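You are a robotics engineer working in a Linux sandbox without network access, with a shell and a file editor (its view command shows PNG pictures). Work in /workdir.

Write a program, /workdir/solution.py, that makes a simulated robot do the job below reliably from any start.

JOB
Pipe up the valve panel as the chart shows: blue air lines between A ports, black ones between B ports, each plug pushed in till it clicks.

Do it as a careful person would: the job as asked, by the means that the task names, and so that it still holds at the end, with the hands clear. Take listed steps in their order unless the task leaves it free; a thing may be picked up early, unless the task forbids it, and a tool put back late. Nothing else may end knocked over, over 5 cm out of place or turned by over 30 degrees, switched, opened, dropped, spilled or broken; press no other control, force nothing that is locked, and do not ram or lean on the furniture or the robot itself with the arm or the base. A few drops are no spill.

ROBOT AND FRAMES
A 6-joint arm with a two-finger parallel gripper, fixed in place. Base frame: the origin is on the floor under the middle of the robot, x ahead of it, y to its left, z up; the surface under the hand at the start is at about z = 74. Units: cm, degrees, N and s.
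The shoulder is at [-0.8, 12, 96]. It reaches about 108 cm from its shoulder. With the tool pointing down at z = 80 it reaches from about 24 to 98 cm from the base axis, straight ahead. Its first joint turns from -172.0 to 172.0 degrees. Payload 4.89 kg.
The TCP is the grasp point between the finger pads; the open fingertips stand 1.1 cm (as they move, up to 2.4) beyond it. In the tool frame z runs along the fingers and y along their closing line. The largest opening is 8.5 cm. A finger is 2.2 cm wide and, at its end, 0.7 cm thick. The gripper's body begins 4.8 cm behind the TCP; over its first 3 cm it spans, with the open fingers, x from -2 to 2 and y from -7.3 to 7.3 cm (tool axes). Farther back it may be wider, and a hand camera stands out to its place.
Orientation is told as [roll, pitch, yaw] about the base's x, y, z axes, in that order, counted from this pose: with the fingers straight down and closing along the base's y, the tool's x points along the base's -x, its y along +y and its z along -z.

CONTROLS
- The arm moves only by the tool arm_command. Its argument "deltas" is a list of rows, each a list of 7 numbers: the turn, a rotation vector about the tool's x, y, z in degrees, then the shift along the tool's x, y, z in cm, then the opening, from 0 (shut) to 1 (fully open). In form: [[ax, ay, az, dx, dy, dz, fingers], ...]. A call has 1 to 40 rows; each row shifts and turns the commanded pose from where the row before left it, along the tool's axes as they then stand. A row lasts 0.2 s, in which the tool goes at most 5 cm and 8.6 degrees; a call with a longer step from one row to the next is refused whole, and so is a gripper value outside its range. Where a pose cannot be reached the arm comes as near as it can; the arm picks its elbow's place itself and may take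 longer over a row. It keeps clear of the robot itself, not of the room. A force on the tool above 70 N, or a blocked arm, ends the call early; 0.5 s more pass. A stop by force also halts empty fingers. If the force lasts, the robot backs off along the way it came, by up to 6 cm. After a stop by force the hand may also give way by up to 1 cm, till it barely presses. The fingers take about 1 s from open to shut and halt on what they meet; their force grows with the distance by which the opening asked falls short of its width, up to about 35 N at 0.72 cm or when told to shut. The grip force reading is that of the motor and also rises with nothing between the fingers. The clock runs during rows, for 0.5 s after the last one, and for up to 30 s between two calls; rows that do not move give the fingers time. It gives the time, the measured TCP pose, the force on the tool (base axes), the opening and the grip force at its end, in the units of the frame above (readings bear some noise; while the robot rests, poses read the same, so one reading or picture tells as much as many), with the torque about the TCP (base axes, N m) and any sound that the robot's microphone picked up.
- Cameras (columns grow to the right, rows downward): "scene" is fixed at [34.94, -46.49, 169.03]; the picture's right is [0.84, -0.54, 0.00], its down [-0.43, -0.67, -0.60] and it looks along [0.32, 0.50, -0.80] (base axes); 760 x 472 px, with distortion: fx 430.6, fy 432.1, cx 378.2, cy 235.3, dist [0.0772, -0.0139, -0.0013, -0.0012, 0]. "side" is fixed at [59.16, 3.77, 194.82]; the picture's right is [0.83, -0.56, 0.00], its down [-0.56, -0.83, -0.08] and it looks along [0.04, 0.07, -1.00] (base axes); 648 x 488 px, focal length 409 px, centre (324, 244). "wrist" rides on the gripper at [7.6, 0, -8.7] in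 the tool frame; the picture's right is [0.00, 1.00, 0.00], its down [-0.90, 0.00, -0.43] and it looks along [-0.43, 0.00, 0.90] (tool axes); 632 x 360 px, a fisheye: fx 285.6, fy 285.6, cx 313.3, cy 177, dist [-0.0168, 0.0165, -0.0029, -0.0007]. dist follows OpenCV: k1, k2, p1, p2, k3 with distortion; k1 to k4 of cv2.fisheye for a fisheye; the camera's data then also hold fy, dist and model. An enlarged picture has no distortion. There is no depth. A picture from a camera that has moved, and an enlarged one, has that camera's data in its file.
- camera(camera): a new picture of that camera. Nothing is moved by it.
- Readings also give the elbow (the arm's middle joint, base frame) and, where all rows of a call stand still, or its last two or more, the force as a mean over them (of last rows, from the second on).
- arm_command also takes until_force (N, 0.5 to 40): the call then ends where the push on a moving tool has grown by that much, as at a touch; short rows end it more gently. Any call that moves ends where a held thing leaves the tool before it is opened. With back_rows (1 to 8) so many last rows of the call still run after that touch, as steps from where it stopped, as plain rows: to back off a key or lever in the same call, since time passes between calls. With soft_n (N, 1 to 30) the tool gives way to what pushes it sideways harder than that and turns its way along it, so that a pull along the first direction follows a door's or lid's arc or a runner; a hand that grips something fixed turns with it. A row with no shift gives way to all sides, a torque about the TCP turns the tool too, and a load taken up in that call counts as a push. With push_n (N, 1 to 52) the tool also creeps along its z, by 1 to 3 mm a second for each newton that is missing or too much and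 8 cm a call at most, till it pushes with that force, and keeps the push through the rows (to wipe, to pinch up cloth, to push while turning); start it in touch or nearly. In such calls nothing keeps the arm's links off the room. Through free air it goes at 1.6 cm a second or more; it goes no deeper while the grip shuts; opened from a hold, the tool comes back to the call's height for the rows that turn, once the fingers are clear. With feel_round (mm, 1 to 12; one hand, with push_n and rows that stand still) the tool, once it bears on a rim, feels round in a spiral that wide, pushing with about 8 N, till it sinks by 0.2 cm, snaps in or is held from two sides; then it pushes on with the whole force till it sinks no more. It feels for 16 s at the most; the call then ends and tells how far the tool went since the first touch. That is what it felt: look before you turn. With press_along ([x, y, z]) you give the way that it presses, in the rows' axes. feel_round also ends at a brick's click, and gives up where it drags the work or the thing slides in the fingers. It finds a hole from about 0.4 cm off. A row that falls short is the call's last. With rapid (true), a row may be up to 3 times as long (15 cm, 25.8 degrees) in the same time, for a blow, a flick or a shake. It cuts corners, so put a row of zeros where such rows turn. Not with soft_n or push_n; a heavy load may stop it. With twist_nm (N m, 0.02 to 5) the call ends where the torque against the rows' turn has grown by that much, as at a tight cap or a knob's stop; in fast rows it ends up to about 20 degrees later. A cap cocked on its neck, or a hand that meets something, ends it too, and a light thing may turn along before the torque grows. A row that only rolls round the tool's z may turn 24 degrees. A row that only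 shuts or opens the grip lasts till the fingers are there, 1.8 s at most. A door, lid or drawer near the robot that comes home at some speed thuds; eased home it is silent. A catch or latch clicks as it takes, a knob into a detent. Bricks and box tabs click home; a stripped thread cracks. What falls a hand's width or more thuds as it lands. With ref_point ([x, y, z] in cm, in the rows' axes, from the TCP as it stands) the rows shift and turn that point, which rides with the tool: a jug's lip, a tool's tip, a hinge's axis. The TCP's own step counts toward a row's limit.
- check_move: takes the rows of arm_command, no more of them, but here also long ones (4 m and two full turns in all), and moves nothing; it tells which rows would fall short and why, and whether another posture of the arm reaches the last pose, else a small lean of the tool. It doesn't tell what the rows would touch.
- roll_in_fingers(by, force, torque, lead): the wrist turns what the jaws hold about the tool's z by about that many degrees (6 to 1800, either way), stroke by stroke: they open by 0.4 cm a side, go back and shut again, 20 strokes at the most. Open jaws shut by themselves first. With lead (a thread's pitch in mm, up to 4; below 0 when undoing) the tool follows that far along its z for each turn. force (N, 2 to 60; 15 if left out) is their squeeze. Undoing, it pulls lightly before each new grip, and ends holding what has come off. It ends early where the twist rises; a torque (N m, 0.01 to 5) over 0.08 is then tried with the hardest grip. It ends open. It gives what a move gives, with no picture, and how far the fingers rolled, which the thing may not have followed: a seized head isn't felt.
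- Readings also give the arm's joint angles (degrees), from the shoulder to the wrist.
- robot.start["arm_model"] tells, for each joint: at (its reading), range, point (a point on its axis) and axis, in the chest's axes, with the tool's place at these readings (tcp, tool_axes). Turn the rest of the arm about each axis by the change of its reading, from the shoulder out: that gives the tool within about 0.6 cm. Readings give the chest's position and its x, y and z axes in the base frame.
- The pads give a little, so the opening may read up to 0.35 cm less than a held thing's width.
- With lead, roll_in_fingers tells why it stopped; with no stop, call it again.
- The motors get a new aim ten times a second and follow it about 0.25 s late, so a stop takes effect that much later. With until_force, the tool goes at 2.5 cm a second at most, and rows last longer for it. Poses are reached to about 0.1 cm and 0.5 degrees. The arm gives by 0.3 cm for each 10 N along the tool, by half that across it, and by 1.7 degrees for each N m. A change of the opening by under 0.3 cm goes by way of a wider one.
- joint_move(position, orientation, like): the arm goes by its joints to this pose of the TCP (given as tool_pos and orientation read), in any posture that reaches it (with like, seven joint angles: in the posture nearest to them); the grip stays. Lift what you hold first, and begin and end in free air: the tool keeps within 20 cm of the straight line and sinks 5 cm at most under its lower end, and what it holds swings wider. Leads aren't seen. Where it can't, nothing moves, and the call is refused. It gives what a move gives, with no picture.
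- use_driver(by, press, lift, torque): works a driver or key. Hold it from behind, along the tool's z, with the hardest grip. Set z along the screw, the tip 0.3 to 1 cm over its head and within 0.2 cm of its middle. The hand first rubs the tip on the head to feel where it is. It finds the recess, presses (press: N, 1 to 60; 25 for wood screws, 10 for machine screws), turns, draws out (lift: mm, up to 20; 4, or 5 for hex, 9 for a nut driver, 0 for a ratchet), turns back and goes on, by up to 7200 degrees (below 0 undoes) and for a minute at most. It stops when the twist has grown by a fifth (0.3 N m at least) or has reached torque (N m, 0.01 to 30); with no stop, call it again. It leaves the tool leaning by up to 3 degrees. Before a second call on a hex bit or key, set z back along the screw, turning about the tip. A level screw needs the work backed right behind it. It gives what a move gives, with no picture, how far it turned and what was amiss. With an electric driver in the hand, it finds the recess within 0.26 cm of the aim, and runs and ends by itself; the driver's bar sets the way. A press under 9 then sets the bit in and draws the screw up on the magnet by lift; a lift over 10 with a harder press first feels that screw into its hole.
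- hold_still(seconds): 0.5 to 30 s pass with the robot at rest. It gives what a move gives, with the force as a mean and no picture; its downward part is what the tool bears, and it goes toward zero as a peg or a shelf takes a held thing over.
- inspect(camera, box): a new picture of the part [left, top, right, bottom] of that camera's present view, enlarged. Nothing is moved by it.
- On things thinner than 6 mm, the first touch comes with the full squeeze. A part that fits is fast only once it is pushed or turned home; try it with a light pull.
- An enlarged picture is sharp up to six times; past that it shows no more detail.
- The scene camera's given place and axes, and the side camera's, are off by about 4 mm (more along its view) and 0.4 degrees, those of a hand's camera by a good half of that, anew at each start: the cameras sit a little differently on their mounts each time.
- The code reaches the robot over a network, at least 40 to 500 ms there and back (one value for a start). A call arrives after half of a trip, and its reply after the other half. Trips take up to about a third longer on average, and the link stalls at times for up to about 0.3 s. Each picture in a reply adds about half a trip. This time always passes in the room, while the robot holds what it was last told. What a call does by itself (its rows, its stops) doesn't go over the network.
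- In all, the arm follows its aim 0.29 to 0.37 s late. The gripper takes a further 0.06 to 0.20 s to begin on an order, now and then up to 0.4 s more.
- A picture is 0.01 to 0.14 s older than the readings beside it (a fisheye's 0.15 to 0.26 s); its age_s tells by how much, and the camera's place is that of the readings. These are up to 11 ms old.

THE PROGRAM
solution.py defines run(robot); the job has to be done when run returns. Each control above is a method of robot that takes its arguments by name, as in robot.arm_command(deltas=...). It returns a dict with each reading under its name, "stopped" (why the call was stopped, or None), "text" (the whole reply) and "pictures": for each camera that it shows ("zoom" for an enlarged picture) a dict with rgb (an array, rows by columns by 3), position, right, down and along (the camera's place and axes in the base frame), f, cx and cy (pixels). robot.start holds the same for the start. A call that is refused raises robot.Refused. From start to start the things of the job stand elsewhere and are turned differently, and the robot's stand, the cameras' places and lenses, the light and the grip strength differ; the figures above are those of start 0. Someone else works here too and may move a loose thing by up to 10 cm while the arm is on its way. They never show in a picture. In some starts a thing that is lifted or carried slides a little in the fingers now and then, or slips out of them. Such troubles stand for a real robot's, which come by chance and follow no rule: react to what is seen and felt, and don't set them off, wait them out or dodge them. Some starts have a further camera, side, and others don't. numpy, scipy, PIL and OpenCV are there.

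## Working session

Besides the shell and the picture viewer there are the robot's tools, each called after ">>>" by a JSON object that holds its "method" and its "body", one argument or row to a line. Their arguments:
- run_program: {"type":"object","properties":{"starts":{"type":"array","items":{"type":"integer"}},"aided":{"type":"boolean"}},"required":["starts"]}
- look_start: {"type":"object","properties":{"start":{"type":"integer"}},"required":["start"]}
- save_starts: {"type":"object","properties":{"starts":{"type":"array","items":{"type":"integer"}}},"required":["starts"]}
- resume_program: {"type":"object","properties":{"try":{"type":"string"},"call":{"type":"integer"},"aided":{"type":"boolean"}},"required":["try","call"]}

Start 0 reads:
time: 0.0
tool_pos: [44.95, 37.67, 104.17]
orientation: [0.0, 0.0, 0.0]
force: [0.7, 1.3, 0.0]
torque: [0.02, 0.0, 0.0]
gripper_width: 8.51
grasp_force: 0.0
joint angles: [29.7, 6.2, 0.0, 98.4, 104.5, 90.0, 29.7]
elbow: [9.53, 2.66, 138.37]
chest position: [0.0, 0.02, 96.0]
chest axes: [[1.0, 0.0, 0.0], [0.0, 1.0, 0.0], [0.0, 0.0, 1.0]]
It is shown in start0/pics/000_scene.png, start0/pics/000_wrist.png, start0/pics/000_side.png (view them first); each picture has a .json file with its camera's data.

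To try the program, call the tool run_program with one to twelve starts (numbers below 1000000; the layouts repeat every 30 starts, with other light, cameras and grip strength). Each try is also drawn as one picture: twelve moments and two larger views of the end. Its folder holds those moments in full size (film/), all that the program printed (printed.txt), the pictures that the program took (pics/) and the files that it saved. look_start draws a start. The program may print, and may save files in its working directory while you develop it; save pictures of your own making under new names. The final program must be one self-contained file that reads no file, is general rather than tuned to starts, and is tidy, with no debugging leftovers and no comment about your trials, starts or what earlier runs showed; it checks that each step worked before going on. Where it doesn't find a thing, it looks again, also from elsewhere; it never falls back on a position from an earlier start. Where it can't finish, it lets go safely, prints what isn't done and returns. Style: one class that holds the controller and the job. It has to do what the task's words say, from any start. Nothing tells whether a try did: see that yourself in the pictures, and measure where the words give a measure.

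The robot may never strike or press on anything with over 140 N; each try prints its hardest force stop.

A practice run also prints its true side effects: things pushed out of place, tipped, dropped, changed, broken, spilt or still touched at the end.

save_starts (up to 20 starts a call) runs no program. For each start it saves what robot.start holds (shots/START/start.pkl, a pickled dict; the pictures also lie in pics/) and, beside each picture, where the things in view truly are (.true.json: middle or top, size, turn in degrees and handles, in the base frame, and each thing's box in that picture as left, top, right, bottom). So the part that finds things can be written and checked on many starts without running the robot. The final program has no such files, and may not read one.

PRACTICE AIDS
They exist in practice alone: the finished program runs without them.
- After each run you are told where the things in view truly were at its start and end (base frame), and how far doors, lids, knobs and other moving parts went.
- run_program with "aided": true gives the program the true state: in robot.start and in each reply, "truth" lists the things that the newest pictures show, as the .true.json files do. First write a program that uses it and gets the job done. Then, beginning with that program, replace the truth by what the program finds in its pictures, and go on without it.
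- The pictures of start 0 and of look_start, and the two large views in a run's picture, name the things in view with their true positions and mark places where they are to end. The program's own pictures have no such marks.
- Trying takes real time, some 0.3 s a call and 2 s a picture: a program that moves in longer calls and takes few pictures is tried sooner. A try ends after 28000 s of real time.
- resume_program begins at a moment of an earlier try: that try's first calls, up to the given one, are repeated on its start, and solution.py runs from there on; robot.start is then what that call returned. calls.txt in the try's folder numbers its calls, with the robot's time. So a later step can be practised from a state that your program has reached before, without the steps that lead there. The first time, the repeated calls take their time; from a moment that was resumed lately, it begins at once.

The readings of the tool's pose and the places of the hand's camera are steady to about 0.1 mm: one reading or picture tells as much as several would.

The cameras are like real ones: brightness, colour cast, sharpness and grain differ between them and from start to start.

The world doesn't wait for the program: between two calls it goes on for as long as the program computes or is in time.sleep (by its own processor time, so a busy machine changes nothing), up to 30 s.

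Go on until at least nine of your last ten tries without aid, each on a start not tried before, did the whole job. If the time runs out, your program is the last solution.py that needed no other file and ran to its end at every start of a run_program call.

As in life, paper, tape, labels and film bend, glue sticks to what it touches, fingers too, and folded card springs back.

```bash
cd /workdir; ls -laR . | head -50; cat start0/pics/*.json; nproc; free -g; python3 -c "import cv2, scipy, numpy; print(cv2.__version__, scipy.__version__, numpy.__version__)"
```

```text
.:
total 16
drwxr-xr-x  4 agent agent 4096 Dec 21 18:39 .
drwxr-xr-x 22 root  root  4096 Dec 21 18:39 ..
drwxr-xr-x  2 agent agent 4096 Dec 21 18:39 pics
drwxr-xr-x  3 agent agent 4096 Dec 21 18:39 start0

./pics:
total 8
drwxr-xr-x 2 agent agent 4096 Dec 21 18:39 .
drwxr-xr-x 4 agent agent 4096 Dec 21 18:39 ..

./start0:
total 12
drwxr-xr-x 3 agent agent 4096 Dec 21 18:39 .
drwxr-xr-x 4 agent agent 4096 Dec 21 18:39 ..
drwxr-xr-x 2 agent agent 4096 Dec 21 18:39 pics

./start0/pics:
total 1240
drwxr-xr-x 2 agent agent   4096 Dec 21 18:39 .
drwxr-xr-x 3 agent agent   4096 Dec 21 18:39 ..
-rw-r--r-- 1 agent agent    276 Jan  1  1970 000_scene.json
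-rw-r--r-- 1 agent agent 480594 Jan  1  1970 000_scene.png
-rw-r--r-- 1 agent agent    195 Jan  1  1970 000_side.json
-rw-r--r-- 1 agent agent 469300 Jan  1  1970 000_side.png
-rw-r--r-- 1 agent agent    272 Jan  1  1970 000_wrist.json
-rw-r--r-- 1 agent agent 292717 Jan  1  1970 000_wrist.png
{"position": [34.94, -46.49, 169.03], "right": [0.8408, -0.5413, 0.0], "down": [-0.4343, -0.6746, -0.597], "along": [0.3231, 0.5019, -0.8023], "f": 430.6, "cx": 378.2, "cy": 235.3, "fy": 432.1, "dist": [0.0772, -0.0139, -0.0013, -0.0012, 0], "model": "radial", "age_s": 0.023}{"position": [59.16, 3.77, 194.82], "right": [0.8282, -0.5604, 0.0], "down": [-0.5587, -0.8256, -0.0792], "along": [0.0444, 0.0656, -0.9969], "f": 408.7, "cx": 324.0, "cy": 244.0, "age_s": 0.031}{"position": [37.44, 37.62, 112.84], "right": [0.0013, 1.0, -0.0009], "down": [0.9019, -0.0008, 0.4319], "along": [0.4319, -0.0014, -0.9019], "f": 285.6, "cx": 313.3, "cy": 177.0, "fy": 285.6, "dist": [-0.0168, 0.0165, -0.0029, -0.0007], "model": "fisheye", "age_s": 0.25}2
               total        used        free      shared  buff/cache   available
Mem:               3           0           3           0           0           3
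Swap:              0           0           0
4.12.0 1.16.1 2.3.5
```

View /workdir/start0/pics/000_scene.png

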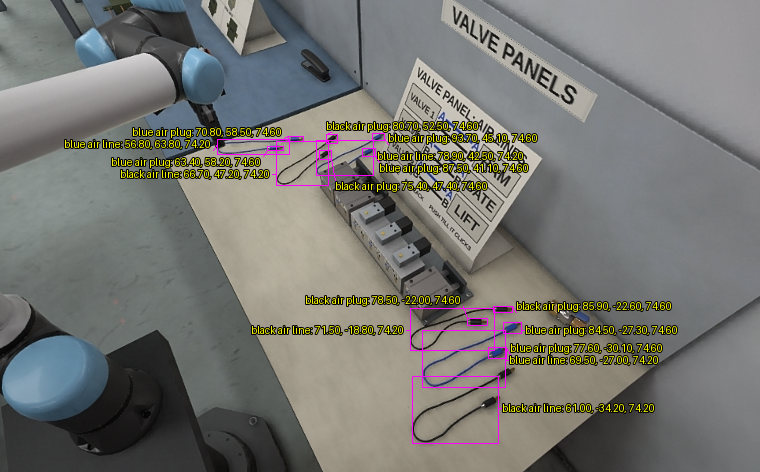

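View /workdir/start0/pics/000_wrist.png

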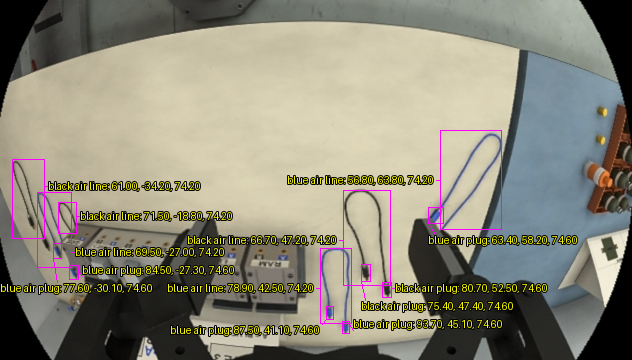

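View /workdir/start0/pics/000_side.png

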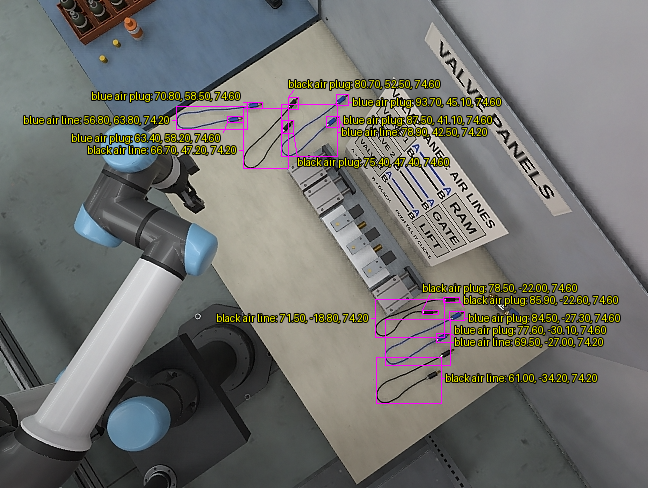

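>>> {"method": "save_starts", "body": {
  "starts": [0,1,2,3,4,5,6,7,8,9,10,11,12,13,14,15,16,17,18,19]
}}

```text
shots/0: start.pkl, pics/000_scene.true.json, pics/000_wrist.true.json, pics/000_side.true.json
shots/1: start.pkl, pics/000_scene.true.json, pics/000_wrist.true.json, pics/000_side.true.json
shots/2: start.pkl, pics/000_scene.true.json, pics/000_wrist.true.json, pics/000_side.true.json
shots/3: start.pkl, pics/000_scene.true.json, pics/000_wrist.true.json, pics/000_side.true.json
shots/4: start.pkl, pics/000_scene.true.json, pics/000_wrist.true.json, pics/000_side.true.json
shots/5: start.pkl, pics/000_scene.true.json, pics/000_wrist.true.json, pics/000_side.true.json
shots/6: start.pkl, pics/000_scene.true.json, pics/000_wrist.true.json, pics/000_side.true.json
shots/7: start.pkl, pics/000_scene.true.json, pics/000_wrist.true.json, pics/000_side.true.json
shots/8: start.pkl, pics/000_scene.true.json, pics/000_wrist.true.json, pics/000_side.true.json
shots/9: start.pkl, pics/000_scene.true.json, pics/000_wrist.true.json, pics/000_side.true.json
shots/10: start.pkl, pics/000_scene.true.json, pics/000_wrist.true.json, pics/000_side.true.json
shots/11: start.pkl, pics/000_scene.true.json, pics/000_wrist.true.json, pics/000_side.true.json
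shots/12: start.pkl, pics/000_scene.true.json, pics/000_wrist.true.json, pics/000_side.true.json
shots/13: start.pkl, pics/000_scene.true.json, pics/000_wrist.true.json, pics/000_side.true.json
shots/14: start.pkl, pics/000_scene.true.json, pics/000_wrist.true.json, pics/000_side.true.json
shots/15: start.pkl, pics/000_scene.true.json, pics/000_wrist.true.json, pics/000_side.true.json
shots/16: start.pkl, pics/000_scene.true.json, pics/000_wrist.true.json, pics/000_side.true.json
shots/17: start.pkl, pics/000_scene.true.json, pics/000_wrist.true.json, pics/000_side.true.json
shots/18: start.pkl, pics/000_scene.true.json, pics/000_wrist.true.json, pics/000_side.true.json
shots/19: start.pkl, pics/000_scene.true.json, pics/000_wrist.true.json, pics/000_side.true.json
```

>>> {"method": "save_starts", "body": {
  "starts": [20,21,22,23,24,25,26,27,28,29]
}}

```text
shots/20: start.pkl, pics/000_scene.true.json, pics/000_wrist.true.json, pics/000_side.true.json
shots/21: start.pkl, pics/000_scene.true.json, pics/000_wrist.true.json, pics/000_side.true.json
shots/22: start.pkl, pics/000_scene.true.json, pics/000_wrist.true.json, pics/000_side.true.json
shots/23: start.pkl, pics/000_scene.true.json, pics/000_wrist.true.json, pics/000_side.true.json
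shots/24: start.pkl, pics/000_scene.true.json, pics/000_wrist.true.json, pics/000_side.true.json
shots/25: start.pkl, pics/000_scene.true.json, pics/000_wrist.true.json, pics/000_side.true.json
shots/26: start.pkl, pics/000_scene.true.json, pics/000_wrist.true.json, pics/000_side.true.json
shots/27: start.pkl, pics/000_scene.true.json, pics/000_wrist.true.json, pics/000_side.true.json
shots/28: start.pkl, pics/000_scene.true.json, pics/000_wrist.true.json, pics/000_side.true.json
shots/29: start.pkl, pics/000_scene.true.json, pics/000_wrist.true.json, pics/000_side.true.json
```

```bash
cd /workdir; ls -R shots/0; cat shots/0/pics/000_scene.true.json; python3 -c "
import pickle
s=pickle.load(open('shots/0/start.pkl','rb'))
for k,v in s.items():
    if k!='pictures': print(k, ':', v)
for k,v in s['pictures'].items(): print(k, {a:(b if a!='rgb' else b.shape) for a,b in v.items()})
"
```

```text
shots/0:
pics
start.pkl

shots/0/pics:
000_scene.json
000_scene.png
000_scene.true.json
000_side.json
000_side.png
000_side.true.json
000_wrist.json
000_wrist.png
000_wrist.true.json
{"time_s": 0.0, "things": [{"name": "blue air line", "centre": [56.8, 63.8, 74.2], "corners": [[49.5, 68.8, 74.2], [48.3, 65.7, 74.2], [68.8, 59.5, 74.6], [68.8, 59.5, 74.6]], "top_z": 74.6, "box": [217, 139, 289, 154]}, {"name": "blue air plug", "centre": [70.8, 58.5, 74.6], "size": [1.4, 1.2, 4.6], "yaw": -116.0, "tilt": 90, "foot_top_z": [74.0, 75.2], "box": [288, 136, 303, 141]}, {"name": "blue air plug", "centre": [63.4, 58.2, 74.6], "size": [1.4, 1.2, 4.6], "yaw": -116.0, "tilt": 90, "foot_top_z": [74.0, 75.2], "box": [267, 146, 283, 150]}, {"name": "black air line", "centre": [66.7, 47.2, 74.2], "corners": [[78.6, 51.9, 74.6], [58.5, 46.1, 74.2], [59.1, 43.1, 74.2], [78.6, 51.9, 74.6]], "top_z":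 74.6, "box": [276, 141, 328, 185]}, {"name": "black air plug", "centre": [80.7, 52.5, 74.6], "size": [1.4, 1.2, 4.6], "yaw": -75.0, "tilt": 90, "foot_top_z": [74.0, 75.2], "box": [326, 134, 337, 143]}, {"name": "black air plug", "centre": [75.4, 47.4, 74.6], "size": [1.4, 1.2, 4.6], "yaw": -75.0, "tilt": 90, "foot_top_z": [74.0, 75.2], "box": [319, 150, 331, 159]}, {"name": "blue air line", "centre": [78.9, 42.5, 74.2], "corners": [[91.5, 44.9, 74.6], [70.1, 43.0, 74.2], [70.7, 39.7, 74.2], [91.5, 44.9, 74.6]], "top_z": 74.6, "box": [316, 140, 373, 175]}, {"name": "blue air plug", "centre": [93.7, 45.1, 74.6], "size": [1.4, 1.2, 4.6], "yaw": -85.0, "tilt": 90, "foot_top_z": [74.0, 75.2], "box": [372, 133, 384, 140]}, {"name": "blue air plug", "centre": [87.5, 41.1, 74.6], "size": [1.4, 1.2, 4.6], "yaw": -85.0, "tilt": 90, "foot_top_z": [74.0, 75.2], "box": [362, 148, 375, 156]}, {"name": "black air line", "centre": [71.5, -18.8, 74.2], "corners": [[62.9, -17.1, 74.2], [63.0, -19.8, 74.2], [84.1, -21.4, 74.6], [84.1, -21.4, 74.6]], "top_z": 74.6, "box": [410, 308, 494, 350]}, {"name": "black air plug", "centre": [85.9, -22.6, 74.6], "size": [1.4, 1.2, 4.6], "yaw": -124.0, "tilt": 90, "foot_top_z": [74.0, 75.2], "box": [493, 306, 512, 312]}, {"name": "black air plug", "centre": [78.5, -22.0, 74.6], "size": [1.4, 1.2, 4.6], "yaw": -124.0, "tilt": 90, "foot_top_z": [74.0, 75.2], "box": [467, 318, 487, 325]}, {"name": "blue air line", "centre": [69.5, -27.0, 74.2], "corners": [[61.0, -24.7, 74.2], [60.9, -28.1, 74.2], [82.3, -27.1, 74.6], [82.3, -27.1, 74.6]], "top_z": 74.6, "box": [422, 330, 505, 387]}, {"name": "blue air plug", "centre": [84.5, -27.3, 74.6], "size": [1.4, 1.2, 4.6], "yaw": -97.0, "tilt": 90, "foot_top_z": [74.0, 75.2], "box": [503, 322, 521, 333]}, {"name":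 "blue air plug", "centre": [77.6, -30.1, 74.6], "size": [1.4, 1.2, 4.6], "yaw": -97.0, "tilt": 90, "foot_top_z": [74.0, 75.2], "box": [488, 347, 506, 358]}, {"name": "black air line", "centre": [61.0, -34.2, 74.2], "corners": [[52.9, -32.3, 74.2], [52.4, -35.3, 74.2], [73.7, -34.2, 74.6], [73.7, -34.2, 74.6]], "top_z": 74.6, "box": [412, 376, 498, 443]}]}stopped : None
text : time: 0.0
tool_pos: [44.95, 37.67, 104.17]
orientation: [0.0, 0.0, 0.0]
force: [0.7, 1.3, 0.0]
torque: [0.02, 0.0, 0.0]
gripper_width: 8.51
grasp_force: 0.0
joint angles: [29.7, 6.2, 0.0, 98.4, 104.5, 90.0, 29.7]
elbow: [9.53, 2.66, 138.37]
chest position: [0.0, 0.02, 96.0]
chest axes: [[1.0, 0.0, 0.0], [0.0, 1.0, 0.0], [0.0, 0.0, 1.0]]
time : 0.0
tool_pos : [44.95, 37.67, 104.17]
orientation : [0.0, 0.0, 0.0]
force : [0.7, 1.3, 0.0]
torque : [0.02, 0.0, 0.0]
gripper_width : 8.51
grasp_force : 0.0
joint angles : [29.7, 6.2, 0.0, 98.4, 104.5, 90.0, 29.7]
elbow : [9.53, 2.66, 138.37]
chest position : [0.0, 0.02, 96.0]
chest axes : [[1.0, 0.0, 0.0], [0.0, 1.0, 0.0], [0.0, 0.0, 1.0]]
arm_model : {'at': [29.72, 6.19, 0.0, 98.37, 104.54, 89.98, 29.72], 'range': [[-170.0, 170.0], [-95.0, 112.0], [0.0, 0.0], [2.0, 164.0], [-66.0, 273.0], [-170.0, 170.0], [-175.0, 175.0]], 'point': [[6.0, 0.0, 0.0], [-0.84, 11.98, 0.0], [-0.84, 11.98, 0.0], [9.63, 2.88, 42.25], [42.58, 21.69, 32.39], [36.29, 32.72, 32.39], [44.96, 37.68, 22.39]], 'axis': [[0.0, 0.0, 1.0], [-0.4958, 0.8684, 0.0], [0.0, 0.0, 0.0], [-0.4958, 0.8684, 0.0], [0.4958, -0.8684, 0.0], [-0.8684, -0.4958, 0.0004], [-0.0005, 0.0001, -1.0]], 'slides': [False, False, False, False, False, False, False], 'tcp': [44.96, 37.68, 8.18], 'tool_axes': [[-1.0, -0.0001, 0.0005], [-0.0001, 1.0, 0.0001], [-0.0005, 0.0001, -1.0]]}
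scene {'position': array([ 34.94, -46.49, 169.03]), 'right': array([ 0.8408, -0.5413,  0.    ]), 'down': array([-0.4343, -0.6746, -0.597 ]), 'along': array([ 0.3231,  0.5019, -0.8023]), 'f': 430.6, 'cx': 378.2, 'cy': 235.3, 'fy': 432.1, 'dist': array([ 0.0772, -0.0139, -0.0013, -0.0012,  0.    ]), 'model': 'radial', 'age_s': 0.023, 'rgb': (472, 760, 3)}
wrist {'position': array([ 37.44,  37.62, 112.84]), 'right': array([ 1.3e-03,  1.0e+00, -9.0e-04]), 'down': array([ 9.019e-01, -8.000e-04,  4.319e-01]), 'along': array([ 0.4319, -0.0014, -0.9019]), 'f': 285.6, 'cx': 313.3, 'cy': 177.0, 'fy': 285.6, 'dist': array([-0.0168,  0.0165, -0.0029, -0.0007]), 'model': 'fisheye', 'age_s': 0.25, 'rgb': (360, 632, 3)}
side {'position': array([ 59.16,   3.77, 194.82]), 'right': array([ 0.8282, -0.5604,  0.    ]), 'down': array([-0.5587, -0.8256, -0.0792]), 'along': array([ 0.0444,  0.0656, -0.9969]), 'f': 408.7, 'cx': 324.0, 'cy': 244.0, 'age_s': 0.031, 'rgb': (488, 648, 3)}
```

```bash
cd /workdir; mkdir -p tmp; cat > montage.py <<'E'
import sys, cv2, numpy as np
def montage(files, out, cols, scale=1.0, labels=None):
    ims=[]
    for i,f in enumerate(files):
        im=cv2.imread(f) if isinstance(f,str) else f
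        im=cv2.resize(im,None,fx=scale,fy=scale,interpolation=cv2.INTER_AREA if scale<1 else cv2.INTER_CUBIC)
        lab=labels[i] if labels else (f[-28:] if isinstance(f,str) else str(i))
        cv2.putText(im,lab,(4,14),cv2.FONT_HERSHEY_SIMPLEX,0.45,(0,255,255),1,cv2.LINE_AA)
        ims.append(im)
    h=max(i.shape[0] for i in ims); w=max(i.shape[1] for i in ims)
    rows=(len(ims)+cols-1)//cols
    M=np.zeros((rows*h,cols*w,3),np.uint8)
    for k,im in enumerate(ims):
        M[(k//cols)*h:(k//cols)*h+im.shape[0],(k%cols)*w:(k%cols)*w+im.shape[1]]=im
    cv2.imwrite(out,M)
if __name__=='__main__':
    montage(sys.argv[4:],sys.argv[1],int(sys.argv[2]),float(sys.argv[3]))
E
python3 montage.py tmp/m1.png 2 1 shots/{0,1,2,3,4,5}/pics/000_scene.png
python3 montage.py tmp/m2.png 3 0.8 shots/{6,7,8,9,10,11,12,13,14,15,16,17}/pics/000_scene.png
python3 - <<'E'
import pickle,json
for i in range(30):
    s=pickle.load(open(f'shots/{i}/start.pkl','rb'))
    print(i,s['tool_pos'],s['orientation'],s['chest position'],{k:(v['rgb'].shape[:2],list(v['position']),v['f']) if k!='wrist' else v['f'] for k,v in s['pictures'].items()})
E
```

```text
0 [44.95, 37.67, 104.17] [0.0, 0.0, 0.0] [0.0, 0.02, 96.0] {'scene': ((472, 760), [np.float64(34.94), np.float64(-46.49), np.float64(169.03)], 430.6), 'wrist': 285.6, 'side': ((488, 648), [np.float64(59.16), np.float64(3.77), np.float64(194.82)], 408.7)}
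1 [63.95, 6.62, 109.9] [0.0, 0.0, 0.0] [0.01, 0.01, 95.98] {'scene': ((472, 760), [np.float64(4.94), np.float64(102.4), np.float64(163.78)], 619.1), 'wrist': 285.6, 'side': ((488, 648), [np.float64(74.64), np.float64(1.14), np.float64(193.63)], 561.0)}
2 [55.02, 0.31, 107.12] [0.0, 0.0, 0.0] [-0.0, -0.0, 95.99] {'scene': ((472, 760), [np.float64(22.7), np.float64(61.5), np.float64(150.01)], 487.9), 'wrist': 285.6, 'side': ((488, 648), [np.float64(79.74), np.float64(22.33), np.float64(189.31)], 410.3)}
3 [55.66, -6.75, 109.07] [0.0, 0.0, 0.0] [0.01, -0.01, 96.02] {'scene': ((472, 760), [np.float64(24.51), np.float64(48.2), np.float64(171.89)], 457.3), 'wrist': 285.6, 'side': ((488, 648), [np.float64(66.18), np.float64(0.48), np.float64(192.72)], 403.3)}
4 [43.17, 39.61, 111.08] [0.0, 0.0, 0.0] [0.0, -0.0, 95.99] {'scene': ((472, 760), [np.float64(12.69), np.float64(89.42), np.float64(122.1)], 619.1), 'wrist': 285.6, 'side': ((488, 648), [np.float64(27.84), np.float64(-15.26), np.float64(190.59)], 531.8)}
5 [57.92, 26.52, 112.67] [0.0, 0.0, 0.0] [0.0, -0.01, 95.98] {'scene': ((472, 760), [np.float64(-18.6), np.float64(89.0), np.float64(165.34)], 619.1), 'wrist': 285.6, 'side': ((488, 648), [np.float64(73.75), np.float64(15.49), np.float64(230.66)], 670.4)}
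6 [32.85, 35.79, 108.9] [0.0, 0.0, 0.0] [0.01, 0.0, 96.0] {'scene': ((472, 760), [np.float64(57.01), np.float64(-48.1), np.float64(145.19)], 503.6), 'wrist': 285.6, 'side': ((488, 648), [np.float64(41.27), np.float64(23.3), np.float64(229.68)], 559.4)}
7 [19.18, 49.38, 113.08] [0.0, 0.0, 0.0] [0.0, 0.0, 96.01] {'scene': ((472, 760), [np.float64(51.64), np.float64(-27.46), np.float64(168.82)], 452.0), 'wrist': 285.6, 'side': ((488, 648), [np.float64(33.22), np.float64(63.03), np.float64(190.85)], 425.2)}
8 [13.16, 44.98, 111.47] [0.0, 0.0, 0.0] [-0.0, 0.0, 96.0] {'scene': ((472, 760), [np.float64(60.6), np.float64(-36.75), np.float64(169.34)], 447.6), 'wrist': 285.6, 'side': ((488, 648), [np.float64(34.34), np.float64(-13.28), np.float64(222.87)], 626.5)}
9 [39.11, 40.45, 111.88] [0.0, 0.0, 0.0] [0.01, 0.01, 96.01] {'scene': ((472, 760), [np.float64(22.39), np.float64(-34.38), np.float64(168.7)], 408.8), 'wrist': 285.6, 'side': ((488, 648), [np.float64(57.18), np.float64(17.02), np.float64(191.08)], 364.5)}
10 [48.37, 20.26, 107.98] [0.0, 0.0, 0.0] [-0.0, 0.01, 96.02] {'scene': ((472, 760), [np.float64(-26.47), np.float64(52.62), np.float64(152.06)], 467.1), 'wrist': 285.6, 'side': ((488, 648), [np.float64(5.35), np.float64(13.83), np.float64(217.47)], 670.4)}
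11 [42.08, 20.33, 104.71] [0.0, 0.0, 0.0] [-0.01, -0.0, 95.99] {'scene': ((472, 760), [np.float64(-36.9), np.float64(58.99), np.float64(149.97)], 546.5), 'wrist': 285.6, 'side': ((488, 648), [np.float64(19.69), np.float64(-0.87), np.float64(221.69)], 670.4)}
12 [48.87, 18.62, 111.57] [0.0, 0.0, 0.0] [-0.02, -0.0, 95.99] {'scene': ((472, 760), [np.float64(7.18), np.float64(-57.34), np.float64(146.37)], 608.7), 'wrist': 285.6, 'side': ((488, 648), [np.float64(53.17), np.float64(20.31), np.float64(193.83)], 393.0)}
13 [43.14, -26.93, 107.83] [0.0, 0.0, 0.0] [-0.01, 0.01, 96.0] {'scene': ((472, 760), [np.float64(-19.34), np.float64(84.55), np.float64(168.31)], 619.1), 'wrist': 285.6, 'side': ((488, 648), [np.float64(21.53), np.float64(-4.09), np.float64(223.33)], 670.4)}
14 [56.01, -2.29, 103.44] [0.0, 0.0, 0.0] [0.01, 0.01, 96.0] {'scene': ((472, 760), [np.float64(11.12), np.float64(-72.11), np.float64(146.6)], 606.2), 'wrist': 285.6, 'side': ((488, 648), [np.float64(5.18), np.float64(-5.26), np.float64(217.79)], 670.4)}
15 [41.44, -17.9, 109.82] [-0.1, 0.0, 0.0] [-0.01, 0.01, 96.0] {'scene': ((472, 760), [np.float64(25.28), np.float64(101.34), np.float64(110.38)], 619.1), 'wrist': 285.6, 'side': ((488, 648), [np.float64(28.31), np.float64(22.51), np.float64(190.48)], 579.7)}
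16 [42.52, 21.51, 109.11] [0.0, -0.1, 0.0] [-0.02, -0.01, 96.0] {'scene': ((472, 760), [np.float64(-28.01), np.float64(63.61), np.float64(169.14)], 489.9), 'wrist': 285.6, 'side': ((488, 648), [np.float64(32.35), np.float64(47.45), np.float64(197.09)], 422.3)}
17 [42.54, 23.77, 107.47] [0.0, -0.1, 0.0] [0.0, 0.0, 96.0] {'scene': ((472, 760), [np.float64(11.88), np.float64(83.33), np.float64(116.39)], 619.1), 'wrist': 285.6, 'side': ((488, 648), [np.float64(44.23), np.float64(9.53), np.float64(195.13)], 421.0)}
18 [32.32, 45.78, 112.49] [0.0, 0.0, 0.0] [0.0, 0.01, 95.99] {'scene': ((472, 760), [np.float64(5.08), np.float64(-65.76), np.float64(181.97)], 619.1), 'wrist': 285.6, 'side': ((488, 648), [np.float64(32.45), np.float64(5.61), np.float64(188.45)], 527.5)}
19 [51.73, 0.55, 112.12] [0.0, -0.1, 0.0] [0.0, 0.0, 96.01] {'scene': ((472, 760), [np.float64(6.33), np.float64(-60.23), np.float64(162.57)], 601.7), 'wrist': 285.6, 'side': ((488, 648), [np.float64(62.15), np.float64(31.52), np.float64(190.12)], 418.4)}
20 [51.25, 23.73, 110.68] [0.0, 0.0, 0.0] [-0.01, -0.02, 96.0] {'scene': ((472, 760), [np.float64(11.71), np.float64(-77.49), np.float64(203.63)], 605.3), 'wrist': 285.6, 'side': ((488, 648), [np.float64(57.39), np.float64(-23.19), np.float64(196.58)], 417.7)}
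21 [26.45, -46.73, 112.18] [0.0, 0.0, 0.0] [-0.0, -0.0, 96.0] {'scene': ((472, 760), [np.float64(54.95), np.float64(39.37), np.float64(164.1)], 479.7), 'wrist': 285.6, 'side': ((488, 648), [np.float64(-0.65), np.float64(-28.69), np.float64(223.42)], 670.4)}
22 [35.47, 41.17, 109.26] [0.0, 0.0, 0.0] [-0.01, 0.01, 96.0] {'scene': ((472, 760), [np.float64(26.22), np.float64(-70.68), np.float64(164.82)], 399.7), 'wrist': 285.6, 'side': ((488, 648), [np.float64(17.55), np.float64(-15.75), np.float64(190.48)], 606.8)}
23 [31.4, 31.89, 106.38] [0.0, 0.0, -0.1] [-0.0, 0.01, 96.01] {'scene': ((472, 760), [np.float64(14.08), np.float64(90.57), np.float64(115.8)], 619.1), 'wrist': 285.6, 'side': ((488, 648), [np.float64(28.09), np.float64(5.0), np.float64(193.76)], 557.0)}
24 [43.14, -20.93, 105.14] [-0.1, 0.1, 0.0] [0.01, -0.0, 96.0] {'scene': ((472, 760), [np.float64(-35.55), np.float64(115.81), np.float64(195.17)], 619.1), 'wrist': 285.6, 'side': ((488, 648), [np.float64(24.51), np.float64(5.94), np.float64(186.17)], 521.2)}
25 [54.75, 11.96, 104.28] [0.0, 0.0, 0.0] [-0.0, -0.0, 96.0] {'scene': ((472, 760), [np.float64(16.33), np.float64(-62.07), np.float64(142.42)], 463.1), 'wrist': 285.6, 'side': ((488, 648), [np.float64(60.61), np.float64(-5.25), np.float64(192.85)], 413.5)}
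26 [40.68, 22.64, 109.79] [0.0, -0.1, 0.0] [-0.01, -0.0, 96.02] {'scene': ((472, 760), [np.float64(24.61), np.float64(-51.1), np.float64(159.11)], 446.2), 'wrist': 285.6, 'side': ((488, 648), [np.float64(29.6), np.float64(3.1), np.float64(187.78)], 435.8)}
27 [17.89, 49.42, 106.95] [0.0, 0.0, 0.0] [-0.0, -0.0, 96.0] {'scene': ((472, 760), [np.float64(58.64), np.float64(-40.38), np.float64(165.54)], 451.2), 'wrist': 285.6, 'side': ((488, 648), [np.float64(56.17), np.float64(18.28), np.float64(194.58)], 385.2)}
28 [55.26, -13.88, 111.43] [0.0, 0.0, 0.0] [0.01, -0.0, 95.99] {'scene': ((472, 760), [np.float64(-1.2), np.float64(61.45), np.float64(145.06)], 618.7), 'wrist': 285.6, 'side': ((488, 648), [np.float64(54.28), np.float64(-11.42), np.float64(196.22)], 419.1)}
29 [51.11, -29.33, 106.09] [0.0, 0.0, 0.0] [0.0, 0.01, 95.99] {'scene': ((472, 760), [np.float64(20.91), np.float64(67.22), np.float64(152.16)], 508.1), 'wrist': 285.6, 'side': ((488, 648), [np.float64(35.61), np.float64(7.08), np.float64(188.19)], 549.2)}
```

View /workdir/tmp/m1.png

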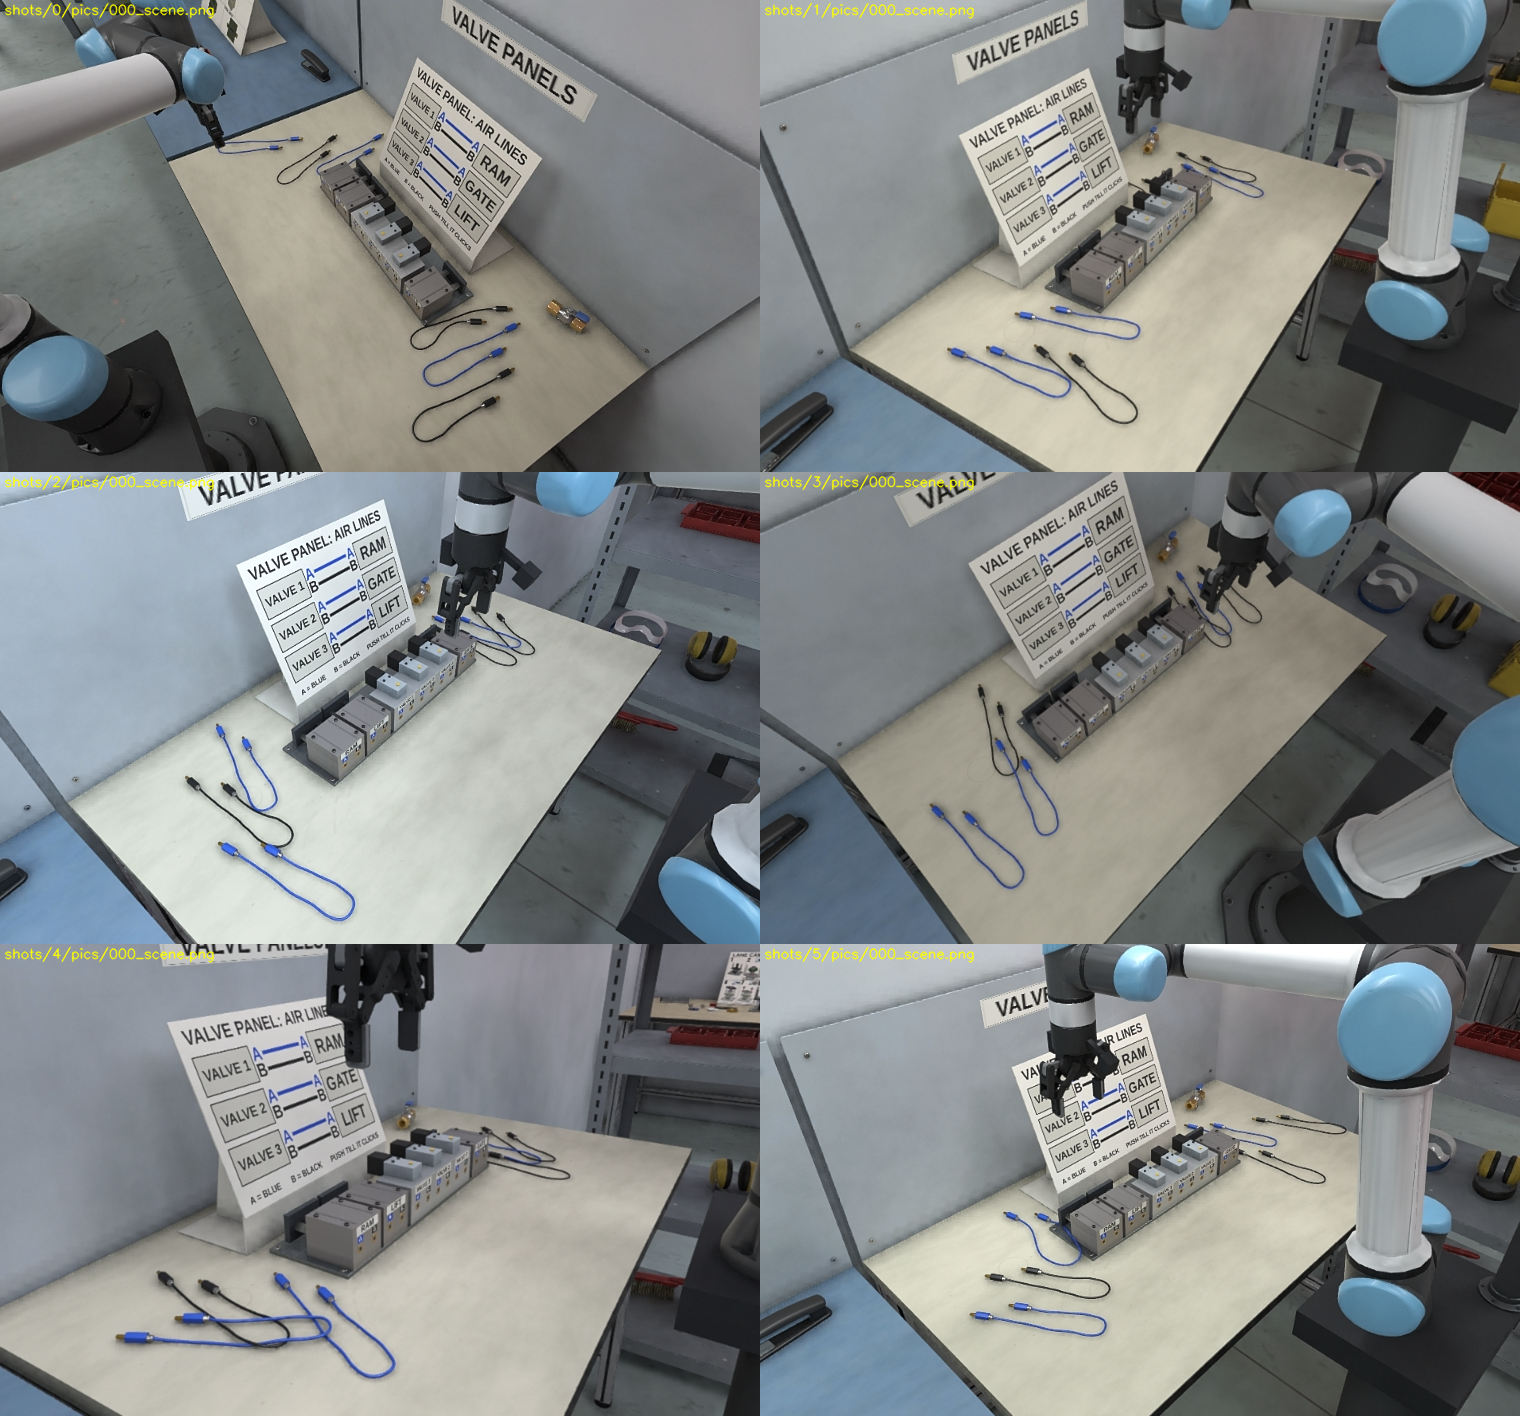

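```bash
cd /workdir; python3 montage.py tmp/m2.png 3 0.85 shots/{6,7,8,9,10,11,12,13,14,15,16,17}/pics/000_scene.png;  python3 montage.py tmp/m3.png 3 0.85 shots/{18,19,20,21,22,23,24,25,26,27,28,29}/pics/000_scene.png; cat shots/4/pics/000_scene.true.json | python3 -c "
import json,sys
for t in json.load(sys.stdin)['things']: print(t)"; python3 - <<'E'
import json,glob
names=set()
for f in glob.glob('/workdir/shots/*/pics/*.true.json'):
    for t in json.load(open(f))['things']: names.add(t['name'])
print(names)
E
```

```text
{'name': 'blue air line', 'centre': [60.0, 42.6, 74.5], 'corners': [[69.9, 50.3, 74.6], [52.0, 38.8, 74.9], [53.9, 36.4, 74.7], [69.9, 50.3, 74.6]], 'top_z': 74.9, 'box': [152, 371, 332, 404]}
{'name': 'blue air plug', 'centre': [71.8, 51.3, 74.6], 'size': [1.4, 1.2, 4.6], 'yaw': -63.0, 'tilt': 90, 'foot_top_z': [74.0, 75.2], 'box': [115, 387, 155, 399]}
{'name': 'blue air plug', 'centre': [68.8, 45.0, 74.7], 'size': [1.4, 1.2, 4.6], 'yaw': -64.0, 'tilt': 87, 'foot_top_z': [73.9, 75.4], 'box': [174, 369, 210, 380]}
{'name': 'black air line', 'centre': [64.8, 41.8, 74.3], 'corners': [[56.9, 44.2, 74.5], [56.1, 41.2, 74.2], [77.5, 40.7, 74.6], [77.5, 40.7, 74.6]], 'top_z': 74.6, 'box': [170, 339, 291, 405]}
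{'name': 'black air plug', 'centre': [79.6, 40.1, 74.6], 'size': [1.4, 1.2, 4.6], 'yaw': -106.0, 'tilt': 90, 'foot_top_z': [74.0, 75.2], 'box': [156, 326, 174, 343]}
{'name': 'black air plug', 'centre': [72.7, 38.5, 74.6], 'size': [1.4, 1.2, 4.6], 'yaw': -98.0, 'tilt': 90, 'foot_top_z': [74.0, 75.2], 'box': [198, 335, 221, 351]}
{'name': 'blue air line', 'centre': [50.9, 37.0, 74.2], 'corners': [[43.6, 41.8, 74.2], [42.4, 38.7, 74.2], [63.0, 32.9, 74.6], [63.0, 32.9, 74.6]], 'top_z': 74.6, 'box': [287, 343, 396, 435]}
{'name': 'blue air plug', 'centre': [65.0, 32.0, 74.6], 'size': [1.4, 1.2, 4.6], 'yaw': -115.0, 'tilt': 90, 'foot_top_z': [74.0, 75.2], 'box': [273, 328, 291, 346]}
{'name': 'blue air plug', 'centre': [57.7, 31.6, 74.6], 'size': [1.4, 1.2, 4.6], 'yaw': -115.0, 'tilt': 90, 'foot_top_z': [74.0, 75.2], 'box': [315, 340, 335, 360]}
{'name': 'black air line', 'centre': [50.5, -29.0, 74.2], 'corners': [[42.4, -27.2, 74.2], [42.0, -30.2, 74.2], [63.3, -28.8, 74.6], [63.3, -28.8, 74.6]], 'top_z': 74.6, 'box': [487, 213, 570, 236]}
{'name': 'black air plug', 'centre': [65.5, -29.0, 74.6], 'size': [1.4, 1.2, 4.6], 'yaw': -95.0, 'tilt': 90, 'foot_top_z': [74.0, 75.2]}
{'name': 'black air plug', 'centre': [58.7, -31.8, 74.6], 'size': [1.4, 1.2, 4.6], 'yaw': -95.0, 'tilt': 90, 'foot_top_z': [74.0, 75.2], 'box': [488, 207, 504, 215]}
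{'name': 'blue air line', 'centre': [58.4, -35.3, 74.3], 'corners': [[50.2, -32.2, 74.2], [49.6, -35.5, 74.3], [71.2, -36.6, 74.6], [71.2, -36.6, 74.6]], 'top_z': 74.6, 'box': [488, 199, 541, 221]}
{'name': 'blue air plug', 'centre': [73.4, -37.0, 74.6], 'size': [1.4, 1.2, 4.6], 'yaw': -101.0, 'tilt': 90, 'foot_top_z': [74.0, 75.2]}
{'name': 'blue air plug', 'centre': [66.0, -39.2, 74.6], 'size': [1.4, 1.2, 4.6], 'yaw': -104.0, 'tilt': 90, 'foot_top_z': [74.0, 75.2]}
{'name': 'black air line', 'centre': [54.6, -39.6, 74.3], 'corners': [[48.5, -33.8, 74.6], [46.7, -36.3, 74.5], [65.3, -46.1, 74.6], [65.3, -46.1, 74.6]], 'top_z': 74.6, 'box': [491, 188, 556, 219]}
{'black air line', 'blue air line', 'black air plug', 'blue air plug'}
```

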